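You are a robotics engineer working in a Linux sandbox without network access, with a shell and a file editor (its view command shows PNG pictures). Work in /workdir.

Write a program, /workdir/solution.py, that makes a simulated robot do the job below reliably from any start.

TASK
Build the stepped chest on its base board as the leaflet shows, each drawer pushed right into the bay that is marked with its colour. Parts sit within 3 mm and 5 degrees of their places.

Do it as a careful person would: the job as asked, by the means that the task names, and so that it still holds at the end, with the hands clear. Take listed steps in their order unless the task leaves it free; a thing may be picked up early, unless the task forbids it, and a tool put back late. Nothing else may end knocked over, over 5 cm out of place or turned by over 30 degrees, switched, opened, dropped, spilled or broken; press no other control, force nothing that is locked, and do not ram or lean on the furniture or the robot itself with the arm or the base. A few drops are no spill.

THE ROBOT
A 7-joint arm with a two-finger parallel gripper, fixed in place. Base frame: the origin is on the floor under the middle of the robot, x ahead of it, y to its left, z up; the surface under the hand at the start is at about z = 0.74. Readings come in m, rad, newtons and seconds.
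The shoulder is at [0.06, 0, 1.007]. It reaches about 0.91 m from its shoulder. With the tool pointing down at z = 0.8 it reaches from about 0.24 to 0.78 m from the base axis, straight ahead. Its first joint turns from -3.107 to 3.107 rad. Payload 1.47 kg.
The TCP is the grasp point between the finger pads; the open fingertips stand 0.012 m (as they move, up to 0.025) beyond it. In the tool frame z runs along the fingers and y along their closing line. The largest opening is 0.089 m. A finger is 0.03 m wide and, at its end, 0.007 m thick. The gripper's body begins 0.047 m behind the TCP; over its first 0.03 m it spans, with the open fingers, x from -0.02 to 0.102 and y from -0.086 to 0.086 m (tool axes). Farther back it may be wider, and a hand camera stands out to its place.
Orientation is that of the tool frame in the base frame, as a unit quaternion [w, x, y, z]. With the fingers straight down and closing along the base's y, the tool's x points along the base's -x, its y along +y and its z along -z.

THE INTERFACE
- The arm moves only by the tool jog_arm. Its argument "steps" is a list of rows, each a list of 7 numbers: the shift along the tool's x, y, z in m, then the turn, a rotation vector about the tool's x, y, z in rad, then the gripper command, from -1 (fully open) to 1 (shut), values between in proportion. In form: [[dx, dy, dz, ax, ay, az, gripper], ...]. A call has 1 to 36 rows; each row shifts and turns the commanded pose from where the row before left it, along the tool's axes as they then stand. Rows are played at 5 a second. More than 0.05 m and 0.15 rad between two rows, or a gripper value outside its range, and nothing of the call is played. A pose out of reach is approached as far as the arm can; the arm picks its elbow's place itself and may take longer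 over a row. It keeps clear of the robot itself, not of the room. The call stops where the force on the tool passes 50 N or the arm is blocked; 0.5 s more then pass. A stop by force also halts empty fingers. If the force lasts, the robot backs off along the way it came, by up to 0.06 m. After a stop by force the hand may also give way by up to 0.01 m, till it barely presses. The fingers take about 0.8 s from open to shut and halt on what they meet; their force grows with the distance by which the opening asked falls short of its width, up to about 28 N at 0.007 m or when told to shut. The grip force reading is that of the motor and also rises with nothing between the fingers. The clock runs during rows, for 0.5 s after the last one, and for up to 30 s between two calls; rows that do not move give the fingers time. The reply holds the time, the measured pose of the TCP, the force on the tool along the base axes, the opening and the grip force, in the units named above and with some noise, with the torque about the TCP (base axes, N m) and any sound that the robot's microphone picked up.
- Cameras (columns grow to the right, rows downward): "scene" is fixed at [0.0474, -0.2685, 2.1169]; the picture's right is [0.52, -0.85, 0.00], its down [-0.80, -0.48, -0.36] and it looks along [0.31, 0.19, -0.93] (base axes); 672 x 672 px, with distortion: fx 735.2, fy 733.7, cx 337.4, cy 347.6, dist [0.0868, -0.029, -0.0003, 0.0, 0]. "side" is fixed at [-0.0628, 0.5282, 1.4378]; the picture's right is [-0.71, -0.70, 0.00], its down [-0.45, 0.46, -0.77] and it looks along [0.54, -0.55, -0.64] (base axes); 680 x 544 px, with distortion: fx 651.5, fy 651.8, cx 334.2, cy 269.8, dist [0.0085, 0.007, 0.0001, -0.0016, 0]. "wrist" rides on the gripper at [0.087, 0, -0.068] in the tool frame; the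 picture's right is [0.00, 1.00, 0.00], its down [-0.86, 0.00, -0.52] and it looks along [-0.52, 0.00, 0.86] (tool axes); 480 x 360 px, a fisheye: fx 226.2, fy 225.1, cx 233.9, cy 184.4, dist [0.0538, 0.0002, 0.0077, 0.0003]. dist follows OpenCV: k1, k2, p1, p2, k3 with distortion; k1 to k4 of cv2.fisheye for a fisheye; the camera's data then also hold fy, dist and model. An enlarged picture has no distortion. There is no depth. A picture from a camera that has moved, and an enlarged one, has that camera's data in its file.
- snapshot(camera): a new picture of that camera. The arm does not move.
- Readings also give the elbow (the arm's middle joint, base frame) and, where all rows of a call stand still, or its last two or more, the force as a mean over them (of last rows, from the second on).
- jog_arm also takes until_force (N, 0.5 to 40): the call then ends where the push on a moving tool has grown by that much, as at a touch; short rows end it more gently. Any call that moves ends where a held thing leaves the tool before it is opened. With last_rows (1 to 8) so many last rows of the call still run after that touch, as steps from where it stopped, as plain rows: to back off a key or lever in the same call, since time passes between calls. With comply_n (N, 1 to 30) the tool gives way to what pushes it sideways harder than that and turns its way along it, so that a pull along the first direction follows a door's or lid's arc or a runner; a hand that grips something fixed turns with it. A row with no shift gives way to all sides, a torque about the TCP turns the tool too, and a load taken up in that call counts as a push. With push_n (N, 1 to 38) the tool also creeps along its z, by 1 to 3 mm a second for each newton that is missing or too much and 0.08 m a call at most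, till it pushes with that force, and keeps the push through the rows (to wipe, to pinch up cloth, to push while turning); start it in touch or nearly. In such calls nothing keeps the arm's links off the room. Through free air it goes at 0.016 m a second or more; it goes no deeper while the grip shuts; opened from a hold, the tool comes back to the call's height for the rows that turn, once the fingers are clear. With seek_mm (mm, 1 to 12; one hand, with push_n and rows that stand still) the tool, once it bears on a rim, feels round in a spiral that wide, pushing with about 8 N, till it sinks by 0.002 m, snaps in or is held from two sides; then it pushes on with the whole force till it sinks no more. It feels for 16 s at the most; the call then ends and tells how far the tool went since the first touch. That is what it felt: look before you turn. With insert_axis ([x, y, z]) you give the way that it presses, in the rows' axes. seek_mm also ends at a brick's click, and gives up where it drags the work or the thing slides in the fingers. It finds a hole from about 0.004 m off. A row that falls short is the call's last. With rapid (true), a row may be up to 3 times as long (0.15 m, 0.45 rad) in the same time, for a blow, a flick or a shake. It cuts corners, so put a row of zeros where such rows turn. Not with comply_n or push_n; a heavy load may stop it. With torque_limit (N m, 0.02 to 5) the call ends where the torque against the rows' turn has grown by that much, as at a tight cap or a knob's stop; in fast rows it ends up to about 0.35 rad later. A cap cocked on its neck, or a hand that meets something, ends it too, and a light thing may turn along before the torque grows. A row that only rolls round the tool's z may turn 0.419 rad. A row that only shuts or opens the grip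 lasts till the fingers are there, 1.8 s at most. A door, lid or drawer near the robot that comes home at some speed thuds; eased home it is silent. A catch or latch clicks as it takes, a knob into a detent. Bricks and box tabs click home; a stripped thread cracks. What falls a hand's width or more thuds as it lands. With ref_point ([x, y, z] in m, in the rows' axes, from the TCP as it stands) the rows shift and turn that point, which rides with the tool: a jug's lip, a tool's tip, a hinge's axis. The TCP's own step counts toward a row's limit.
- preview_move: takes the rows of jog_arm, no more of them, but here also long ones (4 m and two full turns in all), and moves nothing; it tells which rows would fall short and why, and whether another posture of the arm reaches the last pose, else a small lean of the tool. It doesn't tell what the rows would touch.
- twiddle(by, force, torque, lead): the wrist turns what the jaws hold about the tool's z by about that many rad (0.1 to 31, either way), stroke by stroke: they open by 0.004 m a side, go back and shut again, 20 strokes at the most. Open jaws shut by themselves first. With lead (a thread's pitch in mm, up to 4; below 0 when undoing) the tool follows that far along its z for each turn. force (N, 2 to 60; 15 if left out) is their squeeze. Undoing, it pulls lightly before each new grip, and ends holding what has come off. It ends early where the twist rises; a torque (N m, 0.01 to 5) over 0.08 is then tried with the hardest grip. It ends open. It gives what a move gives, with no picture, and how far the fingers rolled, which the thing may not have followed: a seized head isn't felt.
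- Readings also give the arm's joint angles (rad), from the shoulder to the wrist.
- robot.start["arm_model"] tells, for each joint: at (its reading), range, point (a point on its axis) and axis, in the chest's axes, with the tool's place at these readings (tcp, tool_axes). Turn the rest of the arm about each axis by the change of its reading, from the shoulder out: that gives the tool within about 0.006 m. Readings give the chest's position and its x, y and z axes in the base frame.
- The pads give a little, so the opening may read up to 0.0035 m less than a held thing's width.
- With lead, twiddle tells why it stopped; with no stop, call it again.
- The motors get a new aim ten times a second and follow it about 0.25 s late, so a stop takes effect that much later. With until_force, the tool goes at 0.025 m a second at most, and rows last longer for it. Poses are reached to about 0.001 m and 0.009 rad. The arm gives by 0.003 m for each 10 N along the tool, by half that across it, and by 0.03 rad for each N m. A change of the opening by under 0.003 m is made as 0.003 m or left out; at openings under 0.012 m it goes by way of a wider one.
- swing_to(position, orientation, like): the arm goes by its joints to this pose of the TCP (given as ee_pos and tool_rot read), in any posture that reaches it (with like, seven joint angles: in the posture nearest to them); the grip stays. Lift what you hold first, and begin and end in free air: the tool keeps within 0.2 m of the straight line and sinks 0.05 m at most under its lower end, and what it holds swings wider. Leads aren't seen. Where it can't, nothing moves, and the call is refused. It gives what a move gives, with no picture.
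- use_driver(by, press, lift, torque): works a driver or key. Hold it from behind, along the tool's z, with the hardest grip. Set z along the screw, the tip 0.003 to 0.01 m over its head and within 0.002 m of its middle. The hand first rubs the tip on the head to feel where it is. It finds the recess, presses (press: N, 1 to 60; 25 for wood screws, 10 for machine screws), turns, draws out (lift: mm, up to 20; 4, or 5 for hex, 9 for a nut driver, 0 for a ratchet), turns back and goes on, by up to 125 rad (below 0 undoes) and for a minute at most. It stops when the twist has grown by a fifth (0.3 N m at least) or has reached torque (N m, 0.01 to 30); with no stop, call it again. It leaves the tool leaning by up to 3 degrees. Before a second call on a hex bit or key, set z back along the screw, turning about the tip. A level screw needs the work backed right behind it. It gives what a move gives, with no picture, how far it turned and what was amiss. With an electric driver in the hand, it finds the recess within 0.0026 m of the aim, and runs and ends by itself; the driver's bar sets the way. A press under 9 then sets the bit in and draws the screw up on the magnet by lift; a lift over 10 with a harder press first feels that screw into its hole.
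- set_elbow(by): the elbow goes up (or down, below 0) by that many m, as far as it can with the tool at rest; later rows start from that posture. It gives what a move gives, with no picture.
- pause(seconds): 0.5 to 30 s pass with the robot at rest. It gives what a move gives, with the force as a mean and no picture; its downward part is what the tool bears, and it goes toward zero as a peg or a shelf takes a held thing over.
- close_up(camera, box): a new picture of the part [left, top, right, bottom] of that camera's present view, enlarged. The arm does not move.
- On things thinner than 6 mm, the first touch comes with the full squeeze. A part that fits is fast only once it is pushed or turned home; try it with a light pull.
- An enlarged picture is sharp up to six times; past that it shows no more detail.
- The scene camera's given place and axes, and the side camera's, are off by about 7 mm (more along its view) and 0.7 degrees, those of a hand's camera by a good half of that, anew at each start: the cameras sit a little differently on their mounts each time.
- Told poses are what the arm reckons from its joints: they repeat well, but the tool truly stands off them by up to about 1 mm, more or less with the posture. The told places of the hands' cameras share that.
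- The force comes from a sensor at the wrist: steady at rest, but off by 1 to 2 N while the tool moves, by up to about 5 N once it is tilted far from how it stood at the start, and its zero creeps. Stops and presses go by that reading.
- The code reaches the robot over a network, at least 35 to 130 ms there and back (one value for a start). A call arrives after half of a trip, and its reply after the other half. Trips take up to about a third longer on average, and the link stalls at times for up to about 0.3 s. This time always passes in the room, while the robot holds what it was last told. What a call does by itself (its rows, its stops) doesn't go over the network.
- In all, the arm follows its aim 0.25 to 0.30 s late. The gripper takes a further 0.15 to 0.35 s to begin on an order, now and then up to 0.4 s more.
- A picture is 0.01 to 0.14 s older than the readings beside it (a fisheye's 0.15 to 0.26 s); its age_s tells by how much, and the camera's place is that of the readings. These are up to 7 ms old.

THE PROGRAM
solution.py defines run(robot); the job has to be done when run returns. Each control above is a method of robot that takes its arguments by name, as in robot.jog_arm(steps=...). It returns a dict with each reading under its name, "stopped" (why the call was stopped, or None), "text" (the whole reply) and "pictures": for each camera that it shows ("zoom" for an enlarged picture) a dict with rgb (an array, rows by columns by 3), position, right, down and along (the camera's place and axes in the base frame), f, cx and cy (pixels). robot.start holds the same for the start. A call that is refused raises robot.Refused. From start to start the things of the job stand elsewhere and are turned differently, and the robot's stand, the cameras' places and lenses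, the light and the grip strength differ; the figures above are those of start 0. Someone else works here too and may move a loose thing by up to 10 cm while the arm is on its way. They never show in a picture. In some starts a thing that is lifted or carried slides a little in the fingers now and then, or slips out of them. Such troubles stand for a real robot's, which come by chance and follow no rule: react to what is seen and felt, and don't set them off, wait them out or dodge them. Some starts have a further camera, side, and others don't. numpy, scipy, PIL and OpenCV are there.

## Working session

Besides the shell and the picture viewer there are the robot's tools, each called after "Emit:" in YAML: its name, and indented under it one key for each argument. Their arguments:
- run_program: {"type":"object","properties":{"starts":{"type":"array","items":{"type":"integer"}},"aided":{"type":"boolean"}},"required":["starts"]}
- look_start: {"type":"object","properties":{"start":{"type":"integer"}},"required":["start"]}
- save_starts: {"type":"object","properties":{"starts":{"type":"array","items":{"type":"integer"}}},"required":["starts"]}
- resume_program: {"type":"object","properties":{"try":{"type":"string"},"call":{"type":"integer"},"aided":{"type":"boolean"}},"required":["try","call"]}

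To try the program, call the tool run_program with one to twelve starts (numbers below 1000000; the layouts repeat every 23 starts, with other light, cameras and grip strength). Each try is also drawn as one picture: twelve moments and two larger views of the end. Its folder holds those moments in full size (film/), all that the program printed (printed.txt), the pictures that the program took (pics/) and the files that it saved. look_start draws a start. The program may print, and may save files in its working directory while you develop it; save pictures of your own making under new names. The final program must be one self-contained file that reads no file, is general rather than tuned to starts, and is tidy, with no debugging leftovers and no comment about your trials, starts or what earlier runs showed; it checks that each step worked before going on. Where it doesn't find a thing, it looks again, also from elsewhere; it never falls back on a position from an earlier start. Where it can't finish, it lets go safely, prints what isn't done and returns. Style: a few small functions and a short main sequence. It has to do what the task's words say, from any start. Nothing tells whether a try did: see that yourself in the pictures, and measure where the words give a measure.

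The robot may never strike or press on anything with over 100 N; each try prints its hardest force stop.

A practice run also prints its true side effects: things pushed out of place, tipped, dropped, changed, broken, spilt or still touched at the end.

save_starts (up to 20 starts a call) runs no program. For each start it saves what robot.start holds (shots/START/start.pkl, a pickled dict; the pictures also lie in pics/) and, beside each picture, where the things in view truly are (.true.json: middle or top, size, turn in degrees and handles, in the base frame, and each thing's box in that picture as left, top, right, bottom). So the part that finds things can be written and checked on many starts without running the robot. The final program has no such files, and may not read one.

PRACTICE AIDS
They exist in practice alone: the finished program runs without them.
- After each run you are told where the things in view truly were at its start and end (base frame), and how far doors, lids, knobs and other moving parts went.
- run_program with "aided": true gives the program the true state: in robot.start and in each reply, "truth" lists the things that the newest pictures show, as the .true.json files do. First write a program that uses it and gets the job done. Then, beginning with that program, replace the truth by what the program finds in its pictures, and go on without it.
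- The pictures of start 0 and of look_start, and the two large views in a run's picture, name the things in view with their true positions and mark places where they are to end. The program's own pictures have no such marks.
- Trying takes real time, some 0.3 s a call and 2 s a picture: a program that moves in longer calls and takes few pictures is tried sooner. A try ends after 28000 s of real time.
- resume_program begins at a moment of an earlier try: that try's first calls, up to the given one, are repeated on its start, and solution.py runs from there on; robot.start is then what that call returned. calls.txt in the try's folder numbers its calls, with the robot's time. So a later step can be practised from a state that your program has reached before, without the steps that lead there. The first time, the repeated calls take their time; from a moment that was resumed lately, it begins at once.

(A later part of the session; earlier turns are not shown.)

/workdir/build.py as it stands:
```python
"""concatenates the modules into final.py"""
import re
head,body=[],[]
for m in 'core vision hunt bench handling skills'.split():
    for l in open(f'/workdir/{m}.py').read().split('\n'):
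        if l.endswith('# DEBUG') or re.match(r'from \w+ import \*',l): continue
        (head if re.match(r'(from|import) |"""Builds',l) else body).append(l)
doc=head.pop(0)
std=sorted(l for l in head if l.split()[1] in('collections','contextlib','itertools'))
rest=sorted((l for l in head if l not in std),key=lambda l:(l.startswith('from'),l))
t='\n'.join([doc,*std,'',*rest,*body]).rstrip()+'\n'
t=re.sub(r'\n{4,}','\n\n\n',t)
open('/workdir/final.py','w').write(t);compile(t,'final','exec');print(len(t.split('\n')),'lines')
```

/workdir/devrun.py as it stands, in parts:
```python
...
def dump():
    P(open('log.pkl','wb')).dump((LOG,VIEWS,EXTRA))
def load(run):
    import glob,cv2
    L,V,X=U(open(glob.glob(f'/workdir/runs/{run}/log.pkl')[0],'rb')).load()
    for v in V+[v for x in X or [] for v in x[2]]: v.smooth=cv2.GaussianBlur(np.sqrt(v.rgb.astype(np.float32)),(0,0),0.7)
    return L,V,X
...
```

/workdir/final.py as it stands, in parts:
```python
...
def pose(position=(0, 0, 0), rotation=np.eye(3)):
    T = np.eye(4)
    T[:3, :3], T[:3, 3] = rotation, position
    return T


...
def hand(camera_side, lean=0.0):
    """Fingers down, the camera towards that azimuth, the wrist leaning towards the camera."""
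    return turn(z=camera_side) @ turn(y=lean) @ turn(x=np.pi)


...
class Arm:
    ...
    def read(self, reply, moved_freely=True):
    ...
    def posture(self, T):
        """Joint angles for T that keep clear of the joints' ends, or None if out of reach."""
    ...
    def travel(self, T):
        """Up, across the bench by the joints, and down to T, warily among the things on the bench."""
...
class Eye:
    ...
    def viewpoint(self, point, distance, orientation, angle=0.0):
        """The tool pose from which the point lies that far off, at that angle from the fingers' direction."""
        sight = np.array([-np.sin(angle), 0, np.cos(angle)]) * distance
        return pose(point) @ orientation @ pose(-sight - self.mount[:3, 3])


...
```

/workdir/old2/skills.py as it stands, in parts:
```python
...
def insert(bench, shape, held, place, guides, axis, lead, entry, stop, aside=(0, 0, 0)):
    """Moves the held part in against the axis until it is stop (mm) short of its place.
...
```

```bash
cd /workdir; cat bench.py; cat fronts.py
```

```text
from collections import namedtuple
from itertools import chain, islice, product
from scipy.optimize import linear_sum_assignment
from hunt import *


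# ---------------------------------------------------------------- the bench

Part = namedtuple("Part", "name shape place fit")
Thing = namedtuple("Thing", "name shape pose")
SURE, FAMILIAR, LIKELY = 0.78, 0.7, 0.6  # the support needed for a new place, for a known one, and at the least
CHEST_ROOM = np.array([[(-105, 105), (-66, 54), (-2, 200)]]) * MM
DRAWER_ROOM = np.array([[(-38, 38), (-112, 0), (0, 100)]]) * MM
DRAWER_NAMES = ("left bay drawer", "middle bay drawer", "right bay drawer")
RAILS = ((TOP_RAILS, {"wide top board": WIDE_TOP, "narrow top board": NARROW_TOP}), (SHELF_RAILS, {"shelf board": SHELF}))
RACKS = ((UPRIGHT_RACK, (-75, -25, 25, 75), UPRIGHTS),
         (PANEL_RACK, (-105, -35, 35, 105), {**PANELS, "crest strip": CREST}))


def rests_on(holder, thing):
    """Whether the thing's middle is over that rack or those rails."""
    return (abs(apply(inv(holder.pose) @ thing.pose, thing.shape.middle)[:2]) < holder.shape.size[:2] * MM).all()


class Bench:
    """What is known of the bench: the fixtures, the chest so far, the loose parts and the part in the hand."""

    def __init__(self, arm, plan):
        self.arm, self.eye = arm, Eye(arm)
        self.wanted, self.fixtures, self.built, self.stock = list(plan), [], [], []
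        self.homes, self.spots, self.marks, self.failed = [], [], [], []
        self.chest = self.floor = self.last_seen = self.load = None

    def solids(self, but=None):
        return [(thing.pose, thing.shape.blocks) for thing in self.fixtures + self.built + self.stock if thing is not but]

    def in_the_way(self, shape, T):
        """Whether the shape at T lies on the base board, or before the bay into which the next part slides."""
        part = self.wanted[0]
        room = [(self.chest, CHEST_ROOM)] + [(self.chest @ shift(*part.place), DRAWER_ROOM)] * (part.shape is DRAWER)
        return gap(boxes([(T, shape.blocks)]), boxes(room)) < 0

    def lacks(self, name):
        return [part.name for part in self.wanted].count(name) > [thing.name for thing in self.stock].count(name)

    def lacking(self):
        return {part.name: part.shape for part in self.wanted if self.lacks(part.name)}

    def forget(self, thing):
        self.stock = [other for other in self.stock if other is not thing]

    def vacant(self, shape, T):
        """Whether the middle of the shape lies outside the base board and the loose parts that are known."""
        for _, other, P in [Thing("base board", BASE, self.chest)] + self.stock:
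            offset = apply(inv(P) @ T, shape.middle) - other.middle
            if (abs(offset) < np.ptp(other.corners, axis=0) / 2 + 10 * MM)[:2].all():
                return False
        return True

    def candidates(self, views, shape, count):
        found = search(views, shape, self.floor, self.chest[:2, 3], np.array([0.37, 0.62]), count, 2 * MM)
        return ((score, T) for score, T in found if self.vacant(shape, T))

    def drawer_name(self, views, T):
        """The name of the bay whose mark has the colour of this drawer's front, or None."""
        faces = np.array([[(-18, 3, 37), (18, 3, 37)], [(-18, 3, 0), (18, 3, 0)], [(-18, 0, 30), (18, 0, 30)],
                          [(-23.2, 3, 5), (-23.2, 3, 32)], [(23.2, 3, 5), (23.2, 3, 32)]])
        uppermost = faces[(faces.mean(1) @ T[2, :3]).argmax()]
        differences = np.linalg.norm(self.marks - colour_along(views, T, *uppermost), axis=1)
        return DRAWER_NAMES[differences.argmin()] if differences.min() < 4 else None

    def stock_drawers(self, views):
        fits = [refine(views, DRAWER, T @ flip, FLAT, (4, 3, 2, 1.2, 1.2)) for _, T in self.candidates(views, DRAWER, 20)
                for flip in (np.eye(4), shift(y=83.5) @ turn(z=np.pi))]
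        for T, support in sorted(fits, key=lambda fit: -fit[1]):
            name = self.drawer_name(views, T)
            if support > 0.45 and self.lacks(name) and self.vacant(DRAWER, T):
                self.stock.append(Thing(name, DRAWER, T))
                self.spots.append(apply(T, [0, 32 * MM, 0]))

    def stock_rails(self, views, rails, shapes):
        """Finds the boards of these kinds, in doubt with a closer look, and from them the rails that they lie on."""
        def fitted(pictures, T):
            return best_of(refine(pictures, shape, P, FLAT, (4, 3, 2, 1.2, 1.2)) for P in shape.turned(T, (Z,)))
        for name, shape in shapes.items():
            for score, T in self.candidates(views, shape, 12):
                if score > 0.55 and self.lacks(name):
                    T, support = fitted(views, T)
                    print(name[:6], f"{score:.2f} {support:.2f}", end=" ")  # DEBUG
                    if support < 0.75:
                        T, support = fitted(self.close_views(shape, T), T)
                        print(f"close {support:.2f}", end=" ")  # DEBUG
                    if support > 0.7:
                        self.stock.append(Thing(name, shape, T))
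        if not any(map(self.lacks, shapes)):
            first, *others = [thing.pose for thing in self.stock if thing.name in shapes]
            along = [0] + [(inv(first) @ T)[0, 3] / MM for T in others]
            self.fixtures.append(Thing("holder", rails, first @ shift((min(along) + max(along)) / 2, 0, -20.3)))

    def stock_rack(self, views, rack, slots, shapes):
        """Finds a rack, looks at it from two sides and tells which part stands in which slot."""
        space = box_corners([(slots[0] - 30, slots[-1] + 30), (-45, 45), (10, 140)]) * MM
        for _, T in self.candidates(views, rack, 3):
            T, close = refine(views, rack, T, FLAT, (4, 3, 2, 1.2, 1.2))[0], []
            for side in (-0.5, 0.5):
                target, facing = apply(T, [0, 0, 0.06]), heading(T) + np.pi / 2
                stands = [self.eye.viewpoint(target, distance, hand(facing + share * side, lean), 0.2)
                          for share, distance, lean in ((1, 0.3, -0.7), (1, 0.34, -0.9), (0.5, 0.38, -1), (-0.3, 0.38, -1))]
                self.arm.travel(next(filter(self.arm.reaches, stands), stands[0]))
                close.append(self.eye.look(apply(T, space), 0))
            T, _ = refine(close, rack, T, FLAT, (6, 4, 3, 2, 1.2, 1))
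            fits = [[refine(close, shape, T @ shift(x, 0, shape.rest), (1.5, 1.5, 0.5, 10, 10, 10), (3, 2, 1.2, 1, 1),
                            [(T, rack.blocks)]) for x in slots] for shape in shapes.values()]
            _, choice = linear_sum_assignment([[-support for _, support in row] for row in fits])
            found = [row[slot] for row, slot in zip(fits, choice)]
            print("  rack", *[f"{support:.2f}" for _, support in found], end="")  # DEBUG
            if np.mean([support for _, support in found]) > 0.55:
                self.fixtures.append(Thing("holder", rack, T))
                self.stock += [Thing(name, shape, P) for (name, shape), (P, _) in zip(shapes.items(), found)]
                return

    def chart(self, views):
        """Notes the fixtures, the colours of the bays' marks and the bare places on the mat."""
        behind = apply(self.chest, [0.17, 0.25, 0])
        leaflet = search(views, LEAFLET, self.floor, behind, np.array([0.16, 0.4]), grain=4 * MM)[0][1]
        self.fixtures = [Thing("table", TABLE, self.chest @ shift(z=-BASE_HEIGHT)), Thing("base board", BASE, self.chest),
                         Thing("underlay", UNDERLAY, self.chest), Thing("leaflet", LEAFLET, leaflet @ turn(x=-0.45))]
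        self.marks = np.array([colour_along(views, self.chest, (left + 3, -56, 0), (right - 3, -56, 0))
                               for left, right, _, _ in MARKS])
        self.spots = free_spots(views, self.chest)

    def take_stock(self):
        """Measures the base board and surveys the bench; again from other places while parts are lacking."""
        self.chest = calibrate(self.arm, self.eye)
        self.floor, self.last_seen = self.chest[2, 3] - BASE_HEIGHT * MM, self.chest[:3, 3]
        for offset in (0, 0.07, -0.07):
            views = survey(self.arm, self.eye, self.chest, offset)
            import devrun; devrun.EXTRA.append(({}, None, [*map(devrun.bare, views)], []))  # DEBUG
            if not self.fixtures:
                self.chart(views)
            self.stock_drawers(views)
            for rails, shapes in RAILS:
                if any(map(self.lacks, shapes)):
                    self.stock_rails(views, rails, shapes)
            for rack, slots, shapes in RACKS:
                if all(map(self.lacks, shapes)):
                    with suppress(Trouble):
                        self.stock_rack(views, rack, slots, shapes)
            print("  lacks", list(self.lacking()), "spots", len(self.spots))  # DEBUG
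            if not self.lacking():
                break
        self.homes = [thing for thing in self.stock if thing.shape is not DRAWER]

    def close_views(self, shape, T):
        """Pictures of the shape at T from all sides."""
        corners = apply(T, shape.corners)
        return look_around(self.arm, self.eye, corners.mean(0), np.ptp(corners, axis=0) / MM / 2 + 10)

    def laid_flat(self, views, shape, T, support):
        """The pose squarely on the mat, if T is close to that and the pictures agree; else T. Each with its support."""
        axis = abs(T[2, :3]).argmax()
        tilt = Rotation.align_vectors([0, 0, np.sign(T[2, axis])], T[:3, axis])[0].as_matrix()
        flat = pose(apply(T, shape.middle), tilt @ T[:3, :3]) @ pose(-shape.middle)
        flat[2, 3] += self.floor - apply(flat, shape.corners)[:, 2].min()
        if abs(apply(flat, shape.corners) - apply(T, shape.corners)).max() > 4.5 * MM:
            return T, support
        upright = np.arange(3) == axis
        spread = np.r_[np.where(upright, 0.1, 3), np.where(upright, 50, 0.5)]
        flat, flat_support = refine(views, shape, flat, spread, (2, 1.2, 0.8, 0.8), self.solids(), shape.middle)
        print(f"flat {flat_support:.2f}", end=" ")  # DEBUG
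        return (flat, max(support, flat_support)) if flat_support > support - 0.2 else (T, support)

    def examine(self, name, shape, T, least=LIKELY):
        """Looks from all sides at what seems to be such a part at T, and adds it to the stock if it is one."""
        views = self.close_views(shape, T)
        thin = np.eye(3)[np.ptp(shape.corners, axis=0).argmin()]
        guesses = [(1, P) for P in shape.turned(T, (X, Y, Z)) + [T @ shift(*thin * 2.5), T @ shift(*thin * -2.5)]]
        DEBUG.clear()  # DEBUG
        T, support = best_fit(views, shape, guesses, self.solids(), (3, 2, 1.2, 0.8, 0.8))
        print("exam", *[f"{entry[1]:.2f}" for entry in DEBUG], *[] if T is None else [apply(inv(self.chest) @ T, shape.middle).round(3) * 1e3, T[2, :3].round(2).tolist()], end=" ")  # DEBUG
        if support > 0.5:
            T, support = self.laid_flat(views, shape, T, support)
        if support > least and shape is DRAWER:
            seen = self.drawer_name(views, T)
            name, support = seen or name, support - 0.2 * (seen is None)
        if support > least and self.lacks(name):
            self.stock.insert(0, Thing(name, shape, T))

    def follow(self, holder):
        """Looks for a rack or rails that have been moved, and moves what is known to be on them along."""
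        _, shape, old = holder
        riders = [thing for thing in self.stock if rests_on(holder, thing)]
        outlines = [apply(inv(old) @ thing.pose, thing.shape.corners)[:, :2] / MM for thing in riders]
        plan = shape.plan + [(*np.c_[corners.min(0), corners.max(0)].flat, 1) for corners in outlines]
        laden = Shape([], [(-170, 170, -60, 60, 0, 1)], plan, shape.plan_z)
        views, best = look_around(self.arm, self.eye, old[:3, 3], (240, 240, 25)), (0.6, None)
        for _, T in search(views, laden, self.floor, old[:2, 3], 0.3, 4):
            move = max(shape.alike(T), key=lambda P: np.trace(inv(old) @ P)) @ inv(old)
            blockers = [(move @ thing.pose, thing.shape.blocks) for thing in riders]
            T, support = refine(views, shape, move @ old, FLAT, (6, 4, 3, 2, 1.2, 1), blockers)
            print(f"follow {support:.2f}", (T - old)[:2, 3] * 1e3, end=" ")  # DEBUG
            if support > best[0] and np.linalg.norm((T - old)[:2, 3]) < 0.14:
                best = support, T @ inv(old)
        if best[1] is not None:
            for things in (self.stock, self.homes, self.fixtures):
                things[:] = [thing._replace(pose=best[1] @ thing.pose) if thing is holder or things is not self.fixtures
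                             and rests_on(holder, thing) else thing for thing in things]

    def is_gone(self, views, thing):
        return refine(views, thing.shape, thing.pose, (1, 1, 0.5, 5, 5, 8), (2, 1.5, 1.2), self.solids(thing))[1] < 0.55

    def hunt(self, point, least):
        """Looks round a point: notes what has gone from there and looks for all the parts that are lacking."""
        views = look_around(self.arm, self.eye, np.array([*point[:2], self.floor + 0.02]), (140, 140, 25))
        if len(views) < 3:
            return
        column = boxes([(pose(point), np.array([[[-0.1, 0.1], [-0.1, 0.1], [-1, 1]]]))])

        def near(things):
            return [thing for thing in things if gap(boxes([(thing.pose, thing.shape.blocks)]), column) < 0]
        for holder in near(self.fixtures):
            if holder.name == "holder" and self.is_gone(views, holder):
                self.follow(holder)
        for thing in near(self.stock):
            if self.is_gone(views, thing):
                print("gone", thing.name, end=" ")  # DEBUG
                self.forget(thing)
                self.examine(*thing, FAMILIAR)
        expected = np.concatenate([apply(T, shape.edges) for _, shape, T in self.fixtures + self.built + self.stock])
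        lines = lines_in_space(views, self.floor, self.solids(), expected)
        import devrun; devrun.EXTRA.append((self.lacking(), point, [*map(devrun.bare, views)], self.fixtures + self.built + self.stock))  # DEBUG
        for name, shape in self.lacking().items():
            guesses = [(length ** 0.3, T) for length, T in pose_guesses(lines, shape, 20)]
            T, support = best_fit(views, shape, guesses, self.solids(), (4, 2.5, 1.5, 1.2))
            print(f"hunt{len(devrun.EXTRA) - 1} {support:.2f}", end=" ")  # DEBUG
            if support > LIKELY:
                self.examine(name, shape, T, least)
        for name, shape, T in near(self.homes):
            if self.lacks(name) and gap(boxes([(T, shape.core)]), boxes(self.solids())) > 0:
                self.examine(name, shape, T, min(least, FAMILIAR))

    def find(self, name):
        """The loose parts of that name. Any part that is lacking is first looked for where the hand last was,
        then all over the bench, and then once more with less doubt."""
        grid = [apply(self.chest, [x, y, 0]) for x in (-0.4, -0.2, 0, 0.2, 0.4) for y in (-0.13, 0.05, 0.23)]
        points = [self.last_seen] + sorted(grid, key=lambda point: np.linalg.norm(point - self.last_seen))
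        for least, point in product((SURE, LIKELY), points):
            if self.lacking():
                self.hunt(point, least)
        if self.lacking():
            raise Lost(f"the {' and the '.join(self.lacking())} could not be found")
        return [thing for thing in self.stock if thing.name == name]
import glob,cv2,numpy as np,re,sys
ims=[]
for d in sys.argv[1:]:
    f=sorted(glob.glob(f'runs/{d}/pics/*zoom.png'),key=lambda s:int(re.findall(r'(\d+)_zoom',s)[0]))[-1]
    i=cv2.resize(cv2.rotate(cv2.imread(f),cv2.ROTATE_180),(480,480))[20:380].copy(); cv2.putText(i,d,(5,20),0,.6,(255,255,255),2); ims.append(i)
while len(ims)%3: ims.append(ims[0]*0)
cv2.imwrite('/tmp/m.png',np.vstack([np.hstack(ims[k:k+3]) for k in range(0,len(ims),3)]))
```

```bash
cd /workdir; python3 build.py; python3 lint.py; awk 'length>124{print FILENAME": "FNR": "length}' final.py; cp final.py solution.py; cp final.py fallback_052.py; grep -n "devrun\|DEBUG\|open(" solution.py | head
```

```text
1791 lines
undefined ['reason', 'refusal']
unused ['__init__', '_']
[]
['        print(f"Stopped: {reason}.")', '        print("Not done:", ", ".join(part.name for part in bench.wanted) or "the last check of the drawers")']
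```

Emit:
run_program:
  starts: [40,41,43,44,45,62]

```text
start 40: the program ran to its end; ended at 1369 s after 753 calls; force stops 0; side effects: none; picture: runs/052_start40/film.png
truly, at the start (base frame, m): tall end upright middle [0.664, 0.311, 0.819], turned -68.0 degrees; tall inner upright middle [0.702, 0.216, 0.819], turned -68.0 degrees; medium upright middle [0.646, 0.356, 0.797], turned -68.0 degrees; short upright middle [0.683, 0.265, 0.775], turned -68.0 degrees; tall back panel middle [0.619, -0.276, 0.807], turned -92.0 degrees; medium back panel middle [0.621, -0.206, 0.787], turned -92.0 degrees; short back panel middle [0.616, -0.346, 0.775], turned -92.0 degrees; wide top board middle [0.337, 0.342, 0.764], turned -84.0 degrees; narrow top board middle [0.348, 0.239, 0.764], turned -84.0 degrees; narrow top board middle [0.358, 0.147, 0.764], turned -84.0 degrees; crest strip middle [0.614, -0.416, 0.77], turned -92.0 degrees; blue chest drawer middle [0.505, -0.277, 0.758], turned -89.0 degrees; shelf board middle [0.482, 0.403, 0.763], turned -95.0 degrees; blue chest drawer middle [0.35, -0.119, 0.758], turned 121.0 degrees; shelf board middle [0.474, 0.318, 0.763], turned -95.0 degrees; blue chest drawer middle [0.372, -0.416, 0.758], turned -86.0 degrees
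truly, at the end (base frame, m): tall end upright middle [0.516, 0.106, 0.819], turned -90.0 degrees; tall inner upright middle [0.516, 0.047, 0.819], turned -90.0 degrees; medium upright middle [0.516, -0.01, 0.797], turned -90.0 degrees; short upright middle [0.516, -0.065, 0.775], turned -90.0 degrees; tall back panel middle [0.553, 0.078, 0.821], turned -90.0 degrees; medium back panel middle [0.553, 0.02, 0.799], turned -90.0 degrees; short back panel middle [0.553, -0.037, 0.777], turned -90.0 degrees; wide top board middle [0.516, 0.077, 0.888], turned -90.0 degrees; narrow top board middle [0.517, 0.015, 0.844], turned -90.0 degrees; narrow top board middle [0.516, -0.042, 0.8], turned -90.0 degrees; crest strip middle [0.544, 0.077, 0.9], turned -90.0 degrees; blue chest drawer middle [0.504, 0.077, 0.776], turned -90.0 degrees; shelf board middle [0.511, 0.078, 0.843], turned -90.0 degrees; blue chest drawer middle [0.505, 0.077, 0.864], turned -90.0 degrees; shelf board middle [0.511, 0.077, 0.799], turned -90.0 degrees; blue chest drawer middle [0.505, 0.078, 0.82], turned -90.0 degrees

start 41: the program ran to its end; ended at 2434 s after 1344 calls; force stops 0; side effects: none; picture: runs/052_start41/film.png
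truly, at the start (base frame, m): tall end upright middle [0.725, 0.239, 0.819], turned -78.0 degrees; tall inner upright middle [0.746, 0.14, 0.819], turned -78.0 degrees; medium upright middle [0.715, 0.286, 0.797], turned -78.0 degrees; short upright middle [0.735, 0.191, 0.775], turned -78.0 degrees; tall back panel middle [0.674, -0.286, 0.807], turned -86.0 degrees; medium back panel middle [0.669, -0.216, 0.787], turned -86.0 degrees; short back panel middle [0.679, -0.355, 0.775], turned -86.0 degrees; wide top board middle [0.405, 0.311, 0.764], turned -90.0 degrees; narrow top board middle [0.405, 0.208, 0.764], turned -90.0 degrees; narrow top board middle [0.405, 0.115, 0.764], turned -90.0 degrees; crest strip middle [0.685, -0.425, 0.77], turned -86.0 degrees; blue chest drawer middle [0.565, -0.297, 0.758], turned 57.0 degrees; shelf board middle [0.559, 0.335, 0.763], turned -97.0 degrees; blue chest drawer middle [0.426, -0.237, 0.758], turned -96.0 degrees; shelf board middle [0.548, 0.251, 0.763], turned -97.0 degrees; blue chest drawer middle [0.443, -0.466, 0.758], turned -35.0 degrees
truly, at the end (base frame, m): tall end upright middle [0.566, 0.056, 0.819], turned -90.0 degrees; tall inner upright middle [0.566, -0.003, 0.819], turned -90.0 degrees; medium upright middle [0.566, -0.06, 0.797], turned -90.0 degrees; short upright middle [0.566, -0.115, 0.775], turned -90.0 degrees; tall back panel middle [0.603, 0.028, 0.821], turned -90.0 degrees; medium back panel middle [0.603, -0.029, 0.799], turned -90.0 degrees; short back panel middle [0.603, -0.087, 0.777], turned 90.0 degrees; wide top board middle [0.566, 0.027, 0.888], turned -90.0 degrees; narrow top board middle [0.566, -0.092, 0.8], turned -90.0 degrees; narrow top board middle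 [0.566, -0.035, 0.844], turned -90.0 degrees; crest strip middle [0.594, 0.027, 0.9], turned -90.0 degrees; blue chest drawer middle [0.555, 0.027, 0.864], turned -90.0 degrees; shelf board middle [0.562, 0.027, 0.799], turned -89.0 degrees; blue chest drawer middle [0.555, 0.027, 0.82], turned -90.0 degrees; shelf board middle [0.562, 0.028, 0.843], turned -90.0 degrees; blue chest drawer middle [0.555, 0.027, 0.776], turned -90.0 degrees

start 43: the program ran to its end; ended at 1287 s after 726 calls; force stops 0; side effects: none; picture: runs/052_start43/film.png
truly, at the start (base frame, m): tall end upright middle [0.613, 0.32, 0.819], turned -74.0 degrees; tall inner upright middle [0.641, 0.222, 0.819], turned -74.0 degrees; medium upright middle [0.6, 0.366, 0.797], turned -74.0 degrees; short upright middle [0.627, 0.272, 0.775], turned -74.0 degrees; tall back panel middle [0.592, -0.28, 0.807], turned -90.0 degrees; medium back panel middle [0.593, -0.21, 0.787], turned -90.0 degrees; short back panel middle [0.592, -0.35, 0.775], turned -90.0 degrees; wide top board middle [0.323, 0.401, 0.764], turned -82.0 degrees; narrow top board middle [0.338, 0.298, 0.764], turned -82.0 degrees; narrow top board middle [0.351, 0.206, 0.764], turned -82.0 degrees; crest strip middle [0.592, -0.42, 0.77], turned -90.0 degrees; blue chest drawer middle [0.492, -0.291, 0.758], turned -91.0 degrees; shelf board middle [0.453, 0.391, 0.763], turned -82.0 degrees; blue chest drawer middle [0.368, -0.168, 0.758], turned 146.0 degrees; shelf board middle [0.465, 0.307, 0.763], turned -82.0 degrees; blue chest drawer middle [0.379, -0.353, 0.758], turned -70.0 degrees
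truly, at the end (base frame, m): tall end upright middle [0.516, 0.104, 0.819], turned -90.0 degrees; tall inner upright middle [0.516, 0.046, 0.819], turned -90.0 degrees; medium upright middle [0.516, -0.011, 0.797], turned -90.0 degrees; short upright middle [0.516, -0.066, 0.775], turned -90.0 degrees; tall back panel middle [0.553, 0.076, 0.821], turned -90.0 degrees; medium back panel middle [0.553, 0.019, 0.799], turned -90.0 degrees; short back panel middle [0.553, -0.038, 0.777], turned -91.0 degrees; wide top board middle [0.516, 0.076, 0.888], turned -90.0 degrees; narrow top board middle [0.516, 0.014, 0.844], turned -90.0 degrees; narrow top board middle [0.515, -0.044, 0.8], turned -89.0 degrees; crest strip middle [0.544, 0.075, 0.9], turned -90.0 degrees; blue chest drawer middle [0.504, 0.076, 0.776], turned -90.0 degrees; shelf board middle [0.512, 0.019, 0.799], turned -90.0 degrees; blue chest drawer middle [0.505, 0.076, 0.864], turned -90.0 degrees; shelf board middle [0.511, 0.076, 0.799], turned -90.0 degrees; blue chest drawer middle [0.504, 0.076, 0.82], turned -90.0 degrees

start 44: the program ran to its end; ended at 1200 s after 668 calls; force stops 0; side effects: none; picture: runs/052_start44/film.png
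truly, at the start (base frame, m): tall end upright middle [0.695, 0.211, 0.819], turned -80.0 degrees; tall inner upright middle [0.712, 0.111, 0.819], turned -80.0 degrees; medium upright middle [0.687, 0.258, 0.797], turned -80.0 degrees; short upright middle [0.703, 0.162, 0.775], turned -80.0 degrees; tall back panel middle [0.685, -0.293, 0.807], turned -92.0 degrees; medium back panel middle [0.687, -0.223, 0.787], turned -92.0 degrees; short back panel middle [0.683, -0.363, 0.775], turned -92.0 degrees; wide top board middle [0.407, 0.299, 0.764], turned -100.0 degrees; narrow top board middle [0.39, 0.197, 0.764], turned -100.0 degrees; narrow top board middle [0.374, 0.105, 0.764], turned -100.0 degrees; crest strip middle [0.681, -0.433, 0.77], turned -92.0 degrees; blue chest drawer middle [0.576, -0.354, 0.758], turned -92.0 degrees; shelf board middle [0.548, 0.343, 0.763], turned -86.0 degrees; blue chest drawer middle [0.401, -0.194, 0.758], turned -59.0 degrees; shelf board middle [0.554, 0.258, 0.763], turned -86.0 degrees; blue chest drawer middle [0.434, -0.504, 0.758], turned -62.0 degrees
truly, at the end (base frame, m): tall end upright middle [0.566, 0.006, 0.819], turned -90.0 degrees; tall inner upright middle [0.566, -0.053, 0.819], turned -90.0 degrees; medium upright middle [0.566, -0.11, 0.797], turned -90.0 degrees; short upright middle [0.566, -0.165, 0.775], turned -90.0 degrees; tall back panel middle [0.603, -0.022, 0.821], turned -90.0 degrees; medium back panel middle [0.603, -0.079, 0.799], turned -89.0 degrees; short back panel middle [0.603, -0.136, 0.777], turned 89.0 degrees; wide top board middle [0.566, -0.022, 0.888], turned -90.0 degrees; narrow top board middle [0.566, -0.085, 0.844], turned -90.0 degrees; narrow top board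 middle [0.566, -0.142, 0.8], turned -90.0 degrees; crest strip middle [0.595, -0.022, 0.9], turned -90.0 degrees; blue chest drawer middle [0.554, -0.022, 0.864], turned -90.0 degrees; shelf board middle [0.56, -0.08, 0.799], turned -90.0 degrees; blue chest drawer middle [0.554, -0.022, 0.776], turned -90.0 degrees; shelf board middle [0.561, -0.023, 0.843], turned -90.0 degrees; blue chest drawer middle [0.554, -0.022, 0.82], turned -90.0 degrees

start 45: the program ran to its end; ended at 7 s after 6 calls; force stops 0; side effects: none; picture: runs/052_start45/film.png
truly, at the start (base frame, m): tall end upright middle [0.725, 0.121, 0.819], turned -61.0 degrees; tall inner upright middle [0.774, 0.032, 0.819], turned -61.0 degrees; medium upright middle [0.702, 0.163, 0.797], turned -61.0 degrees; short upright middle [0.749, 0.077, 0.775], turned -61.0 degrees; tall back panel middle [0.657, -0.42, 0.807], turned -96.0 degrees; medium back panel middle [0.664, -0.35, 0.787], turned -96.0 degrees; short back panel middle [0.65, -0.489, 0.775], turned -96.0 degrees; wide top board middle [0.392, 0.29, 0.764], turned -88.0 degrees; narrow top board middle [0.395, 0.186, 0.764], turned -88.0 degrees; narrow top board middle [0.398, 0.093, 0.764], turned -88.0 degrees; crest strip middle [0.643, -0.559, 0.77], turned -96.0 degrees; blue chest drawer middle [0.548, -0.436, 0.758], turned 98.0 degrees; shelf board middle [0.504, 0.28, 0.763], turned -90.0 degrees; blue chest drawer middle [0.437, -0.307, 0.758], turned -109.0 degrees; shelf board middle [0.504, 0.195, 0.763], turned -90.0 degrees; blue chest drawer middle [0.393, -0.498, 0.758], turned -86.0 degrees
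truly, at the end (base frame, m): tall end upright middle [0.725, 0.121, 0.819], turned -61.0 degrees; tall inner upright middle [0.774, 0.032, 0.819], turned -61.0 degrees; medium upright middle [0.702, 0.163, 0.797], turned -61.0 degrees; short upright middle [0.749, 0.077, 0.775], turned -61.0 degrees; tall back panel middle [0.657, -0.42, 0.807], turned -96.0 degrees; medium back panel middle [0.664, -0.35, 0.787], turned -96.0 degrees; short back panel middle [0.65, -0.489, 0.775], turned -96.0 degrees; wide top board middle [0.392, 0.29, 0.764], turned -88.0 degrees; narrow top board middle [0.395, 0.186, 0.764], turned -88.0 degrees; narrow top board middle [0.398, 0.093, 0.764], turned -88.0 degrees; crest strip middle [0.643, -0.559, 0.77], turned -96.0 degrees; blue chest drawer middle [0.548, -0.436, 0.758], turned 98.0 degrees; shelf board middle [0.504, 0.28, 0.763], turned -90.0 degrees; blue chest drawer middle [0.437, -0.307, 0.758], turned -109.0 degrees; shelf board middle [0.504, 0.195, 0.763], turned -90.0 degrees; blue chest drawer middle [0.393, -0.498, 0.758], turned -86.0 degrees
Stopped: the arm found no way there.
Not done: tall end upright, tall inner upright, medium upright, short upright, tall back panel, medium back panel, short back panel, narrow top board, narrow top board, wide top board, shelf board, shelf board, shelf board, left bay drawer, left bay drawer, left bay drawer, middle bay drawer, middle bay drawer, right bay drawer, crest strip

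start 62: the program ran to its end; ended at 1393 s after 795 calls; force stops 0; side effects: none; picture: runs/052_start62/film.png
truly, at the start (base frame, m): tall end upright middle [0.716, 0.047, 0.819], turned -77.0 degrees; tall inner upright middle [0.739, -0.052, 0.819], turned -77.0 degrees; medium upright middle [0.705, 0.094, 0.797], turned -77.0 degrees; short upright middle [0.727, -0.002, 0.775], turned -77.0 degrees; tall back panel middle [0.666, -0.437, 0.807], turned -88.0 degrees; medium back panel middle [0.664, -0.367, 0.787], turned -88.0 degrees; short back panel middle [0.667, -0.507, 0.775], turned -88.0 degrees; wide top board middle [0.408, 0.15, 0.764], turned -83.0 degrees; narrow top board middle [0.42, 0.047, 0.764], turned -83.0 degrees; narrow top board middle [0.431, -0.045, 0.764], turned -83.0 degrees; crest strip middle [0.669, -0.577, 0.77], turned -88.0 degrees; blue chest drawer middle [0.555, -0.421, 0.758], turned -98.0 degrees; shelf board middle [0.529, 0.272, 0.763], turned -91.0 degrees; blue chest drawer middle [0.422, -0.32, 0.758], turned -169.0 degrees; shelf board middle [0.527, 0.187, 0.763], turned -91.0 degrees; blue chest drawer middle [0.434, -0.545, 0.758], turned -84.0 degrees
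truly, at the end (base frame, m): tall end upright middle [0.566, -0.045, 0.819], turned -90.0 degrees; tall inner upright middle [0.566, -0.104, 0.819], turned -90.0 degrees; medium upright middle [0.566, -0.161, 0.797], turned -90.0 degrees; short upright middle [0.566, -0.216, 0.775], turned -90.0 degrees; tall back panel middle [0.603, -0.073, 0.821], turned 90.0 degrees; medium back panel middle [0.603, -0.13, 0.799], turned 90.0 degrees; short back panel middle [0.603, -0.187, 0.777], turned 90.0 degrees; wide top board middle [0.566, -0.073, 0.888], turned -90.0 degrees; narrow top board middle [0.566, -0.193, 0.8], turned -90.0 degrees; narrow top board middle [0.566, -0.136, 0.844], turned -90.0 degrees; crest strip middle [0.594, -0.074, 0.9], turned -91.0 degrees; blue chest drawer middle [0.555, -0.073, 0.776], turned -90.0 degrees; shelf board middle [0.561, -0.131, 0.799], turned -90.0 degrees; blue chest drawer middle [0.555, -0.073, 0.82], turned -90.0 degrees; shelf board middle [0.562, -0.073, 0.843], turned -90.0 degrees; blue chest drawer middle [0.555, -0.073, 0.864], turned -90.0 degrees
```

```bash
cd /workdir; cat runs/052_start45/calls.txt; ls runs/052_start45 runs/052_start45/pics; python3 fronts.py 052_start40 052_start41 052_start43 052_start44 052_start62
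```

```text
1 1.4 s jog_arm
2 5.0 s swing_to
3 6.2 s swing_to
4 7.5 s jog_arm
runs/052_start45:
calls.txt
film
film.png
pics
printed.txt
solution.py

runs/052_start45/pics:
000_scene.json
000_scene.png
000_side.json
000_side.png
000_wrist.json
000_wrist.png
```

View /tmp/m.png

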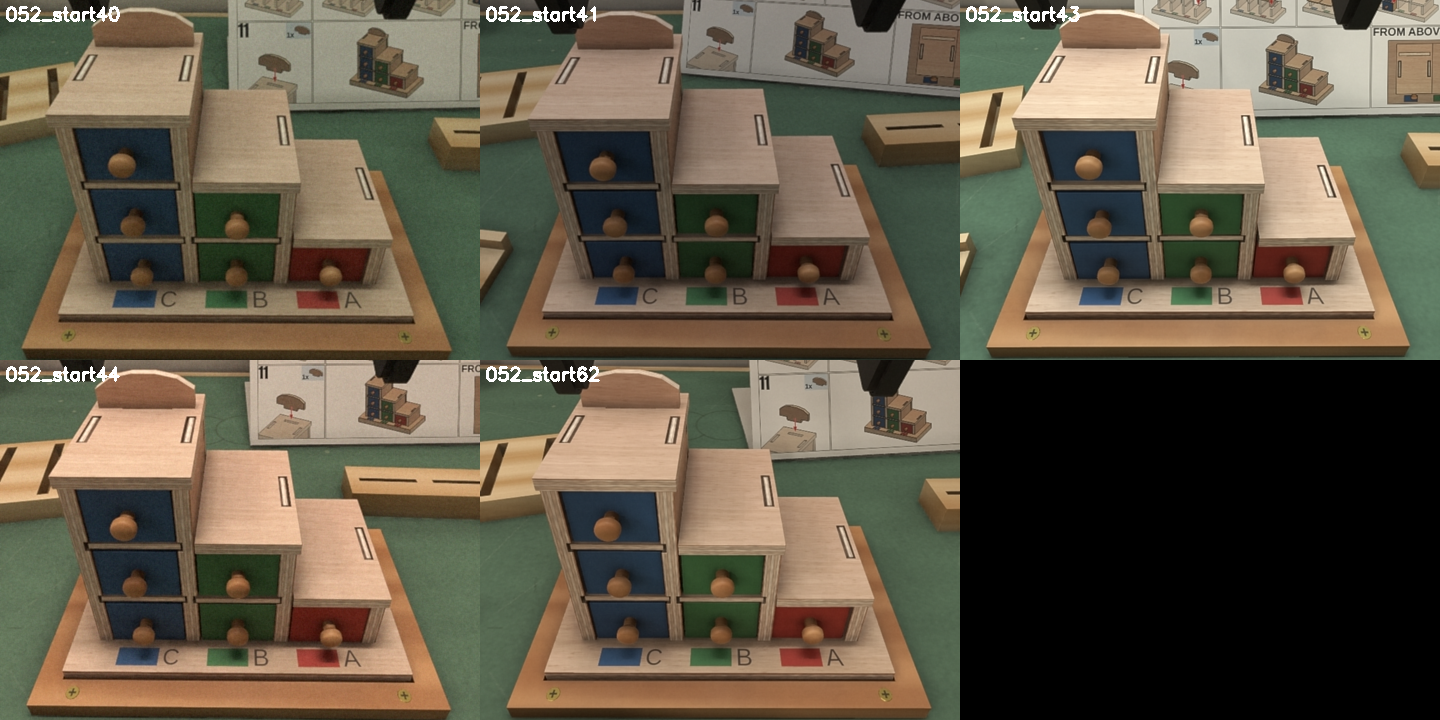

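View /workdir/runs/052_start45/film.png

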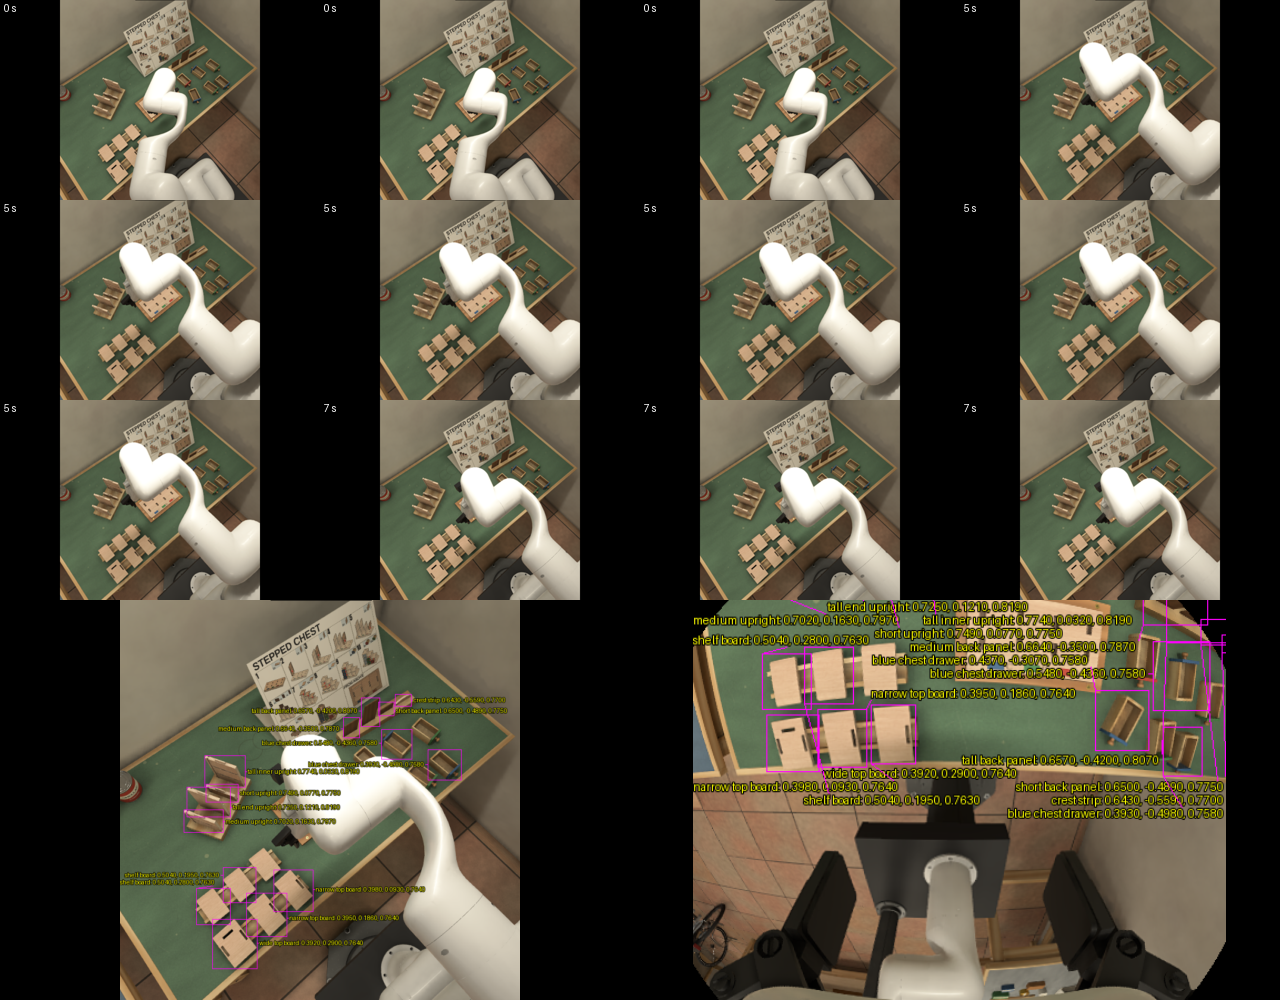

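Emit:
save_starts:
  starts: [45]

```text
shots/45: start.pkl, pics/000_scene.true.json, pics/000_wrist.true.json, pics/000_side.true.json
```

```bash
cd /workdir; cat > solution.py <<'E'
import sys,time
sys.path.insert(0,'/workdir')
from skills import *
np.set_printoptions(suppress=True,precision=2)
def run(robot):
    arm=Arm(robot);eye=Eye(arm)
    print(np.array(robot.start['joint angles']),robot.start['ee_pos'],robot.start['chest position'])
    sw=robot.swing_to
    def swing(self,T,like):
        x, y, z, w = Rotation.from_matrix(T[:3, :3]).as_quat()
        print('swing',T[:3,3],like,end=' ')
        try:
            reply = self.robot.swing_to(position=T[:3, 3].tolist(), orientation=[w, x, y, z], like=like.tolist())
        except self.robot.Refused as e:
            print('REFUSED',e);return False
        self.read(reply, moved_freely=False);print(np.array(reply['joint angles']))
        return True
    Arm.swing=swing
    for y in (0,0.25,-0.25):
        T=eye.viewpoint([0.52, y, 0.74], 0.47, hand(0, -0.42), 0.42);print(T[:3,3])
        try: arm.travel(T)
        except Trouble as e: print(e)
E
```

```text
(no output)
```

Emit:
run_program:
  starts: [45]
  aided: true

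```text
start 45: the program ran to its end; ended at 12 s after 8 calls; force stops 0; side effects: none; picture: runs/054_start45/film.png
truly, at the start (base frame, m): tall end upright middle [0.725, 0.121, 0.819], turned -61.0 degrees; tall inner upright middle [0.774, 0.032, 0.819], turned -61.0 degrees; medium upright middle [0.702, 0.163, 0.797], turned -61.0 degrees; short upright middle [0.749, 0.077, 0.775], turned -61.0 degrees; tall back panel middle [0.657, -0.42, 0.807], turned -96.0 degrees; medium back panel middle [0.664, -0.35, 0.787], turned -96.0 degrees; short back panel middle [0.65, -0.489, 0.775], turned -96.0 degrees; wide top board middle [0.392, 0.29, 0.764], turned -88.0 degrees; narrow top board middle [0.395, 0.186, 0.764], turned -88.0 degrees; narrow top board middle [0.398, 0.093, 0.764], turned -88.0 degrees; crest strip middle [0.643, -0.559, 0.77], turned -96.0 degrees; blue chest drawer middle [0.548, -0.436, 0.758], turned 98.0 degrees; shelf board middle [0.504, 0.28, 0.763], turned -90.0 degrees; blue chest drawer middle [0.437, -0.307, 0.758], turned -109.0 degrees; shelf board middle [0.504, 0.195, 0.763], turned -90.0 degrees; blue chest drawer middle [0.393, -0.498, 0.758], turned -86.0 degrees
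truly, at the end (base frame, m): tall end upright middle [0.725, 0.121, 0.819], turned -61.0 degrees; tall inner upright middle [0.774, 0.032, 0.819], turned -61.0 degrees; medium upright middle [0.702, 0.163, 0.797], turned -61.0 degrees; short upright middle [0.749, 0.077, 0.775], turned -61.0 degrees; tall back panel middle [0.657, -0.42, 0.807], turned -96.0 degrees; medium back panel middle [0.664, -0.35, 0.787], turned -96.0 degrees; short back panel middle [0.65, -0.489, 0.775], turned -96.0 degrees; wide top board middle [0.392, 0.29, 0.764], turned -88.0 degrees; narrow top board middle [0.395, 0.186, 0.764], turned -88.0 degrees; narrow top board middle [0.398, 0.093, 0.764], turned -88.0 degrees; crest strip middle [0.643, -0.559, 0.77], turned -96.0 degrees; blue chest drawer middle [0.548, -0.436, 0.758], turned 98.0 degrees; shelf board middle [0.504, 0.28, 0.763], turned -90.0 degrees; blue chest drawer middle [0.437, -0.307, 0.758], turned -109.0 degrees; shelf board middle [0.504, 0.195, 0.763], turned -90.0 degrees; blue chest drawer middle [0.393, -0.498, 0.758], turned -86.0 degrees
[-1.71 -0.93  1.16  2.18  0.83  1.49  2.28] [0.4574, -0.0691, 0.9785] [-0.0001, 0.0, 1.007]
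[ 0.47 -0.    1.11]
swing [ 0.47 -0.    1.11] [ 1.95  0.91 -2.4   2.22  0.81  1.32 -0.64] REFUSED it found no way there; nothing moved
swing [0.5  0.   1.12] [ 0.   -0.11 -0.    1.73  0.    1.53  0.  ] [-0.02 -0.12  0.02  1.73  0.01  1.52 -0.01]
swing [ 0.47 -0.    1.11] [ 1.95  0.91 -2.4   2.22  0.81  1.32 -0.64] REFUSED it found no way there; nothing moved
the arm found no way there
[0.47 0.25 1.11]
swing [0.47 0.25 1.11] [ 0.55 -0.27  0.09  2.02 -0.26  1.05  0.73] [ 0.57 -0.27  0.08  2.03 -0.27  1.05  0.74]
[ 0.47 -0.25  1.11]
swing [ 0.47 -0.25  1.11] [-0.55 -0.26 -0.09  2.02  0.26  1.05 -0.73] [-0.52 -0.27 -0.12  2.02  0.25  1.05 -0.73]
```

```bash
cd /workdir; cat hunt.py | head -50; cat > t66.py <<'E'
import pickle,time,sys
from skills import *
np.set_printoptions(suppress=True,precision=2)
class R: Refused=Exception
r=R();r.start=pickle.load(open('shots/45/start.pkl','rb'));arm=Arm(r);eye=Eye(arm)
rng=np.random.default_rng(1)
Ts=[eye.viewpoint([0.52, 0, 0.74], 0.47, hand(0, -0.42), 0.42)]
for k in range(700):
    p=[rng.uniform(.28,.78),rng.uniform(-.6,.5)*(rng.uniform()<.8)+rng.normal()*.003,rng.choice([rng.uniform(.76,.95),rng.uniform(1,1.2)])]
    side=rng.uniform(-np.pi,np.pi) if k%2 else rng.choice([0,np.pi/2,np.pi,-np.pi/2])
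    Ts.append(pose(p)@hand(side,rng.choice([0,0.25,rng.uniform(-.8,.8)])))
t=time.time();Q=[arm.posture(T) for T in Ts];print(time.time()-t)
pickle.dump((Ts,Q),open(f'/tmp/post_{sys.argv[1]}.pkl','wb'))
ok=np.array([q for q in Q if q is not None]);print(len(ok),len(Q),Q[0])
print(np.percentile(ok,[0,1,5,50,95,99,100],axis=0))
for T,q in zip(Ts,Q):
    if q is not None and (abs(q[2])>1.7 or abs(q[4])>1.7): print(T[:3,3],T[:3,2],q)
E
python3 t66.py old
```

```text
from contextlib import suppress
from scipy.ndimage import distance_transform_edt
from vision import *


# ---------------------------------------------------------------- finding a part that lies anyhow

def direction_map(view, segments, thickness):
    """A picture that holds each segment's direction along it."""
    directions = np.zeros(view.rgb.shape[:2] + (2,), np.float32)
    for a, b in np.clip(segments, -3000, 3000):
        cv2.line(directions, np.int32(a * 16), np.int32(b * 16), unit(b - a).tolist(), thickness, shift=4)
    return directions


def share_along(view, directions, segments):
    """How much of each segment runs along those of the map."""
    spots = np.rint(np.linspace(segments[:, 0], segments[:, 1], 7, axis=1)[:, 1:-1]).astype(int)
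    shown = view.inside(spots)
    along = directions[spots[..., 1] * shown, spots[..., 0] * shown] * unit(segments[:, 1:] - segments[:, :1])
    return (abs(along.sum(-1)) > 0.995).mean(1)


def straight_edges(view, expected):
    """Base-frame rays through the ends of the picture's straight edges, other than the expected ones; a map of all."""
    detector = cv2.createLineSegmentDetector(quant=1.2)
    found = [detector.detect(np.uint8(view.smooth[..., channel] * 16))[0] for channel in (0, 1)]
    ends = np.concatenate([np.zeros((0, 1, 4))] + [lines for lines in found if lines is not None]).reshape(-1, 2, 2)
    ends = ends[np.linalg.norm(ends[:, 0] - ends[:, 1], axis=1) > 10]
    new = ends[share_along(view, direction_map(view, view.pixels(expected), 3), ends) < 0.7]
    rays = np.dstack([(new - view.centre) / view.f, np.ones(new.shape[:2])]) @ view.camera[:3, :3].T
    return rays, direction_map(view, ends, 2)


def depth_in(points, solids):
    """How deep (mm) each point lies in the solids; below 0 outside them."""
    middles, axes, halves = boxes(solids)
    local = np.einsum("bij,...bj->...bi", axes, points[..., None, :] - middles)
    return (halves - abs(local)).min(-1).max(-1) / MM


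def lines_in_space(views, floor, known, expected):
    """Straight edges that the pictures agree on and that do not lie on the known solids, the longest first."""
    edges, found = [(view, *straight_edges(view, expected)) for view in views], []
    for view, own, _ in edges:
        others = [entry for entry in edges if entry[0] is not view]
        normals = [unit(np.cross(rays[:, 0], rays[:, 1])) for _, rays, _ in others]
        offsets = [normal @ (other.camera - view.camera)[:3, 3] for normal, (other, _, _) in zip(normals, others)]
        depths = (np.concatenate(offsets) / (own @ np.concatenate(normals).T + 1e-12)).swapaxes(1, 2)
        heights = view.camera[2, 3] + own[:, None, :, 2] * depths - floor
25.076770782470703
521 701 [ 1.95  0.91 -2.4   2.22  0.81  1.32 -0.64]
[[-1.99 -1.37 -2.4   0.63 -2.1  -1.53 -2.81]
 [-1.59 -1.15 -1.51  0.72 -1.19  0.1  -2.65]
 [-1.22 -0.8  -1.04  0.93 -0.78  0.47 -2.41]
 [-0.    0.26  0.    1.81  0.    1.21  0.26]
 [ 1.08  0.93  1.01  2.67  0.76  1.84  2.43]
 [ 1.95  1.15  1.49  2.85  1.03  2.09  2.67]
 [ 2.31  1.33  1.63  2.95  2.62  2.66  2.81]]
[ 0.47 -0.    1.11] [ 0.41 -0.   -0.91] [ 1.95  0.91 -2.4   2.22  0.81  1.32 -0.64]
[0.31 0.27 0.78] [ 0.35  0.2  -0.91] [ 0.77  0.05 -0.1   2.68 -1.75  0.06  1.88]
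[0.34 0.01 0.87] [ 0.56 -0.43 -0.71] [-0.68 -0.6   1.47  2.77  2.62 -0.38  1.94]
[0.29 0.02 0.9 ] [ 0. -0. -1.] [ 2.22  1.33 -2.25  2.85  0.85  1.52 -2.27]
[0.61 0.22 0.83] [ 0.71  0.07 -0.7 ] [ 0.34  0.4   0.01  2.07 -2.1   0.21  2.28]
```

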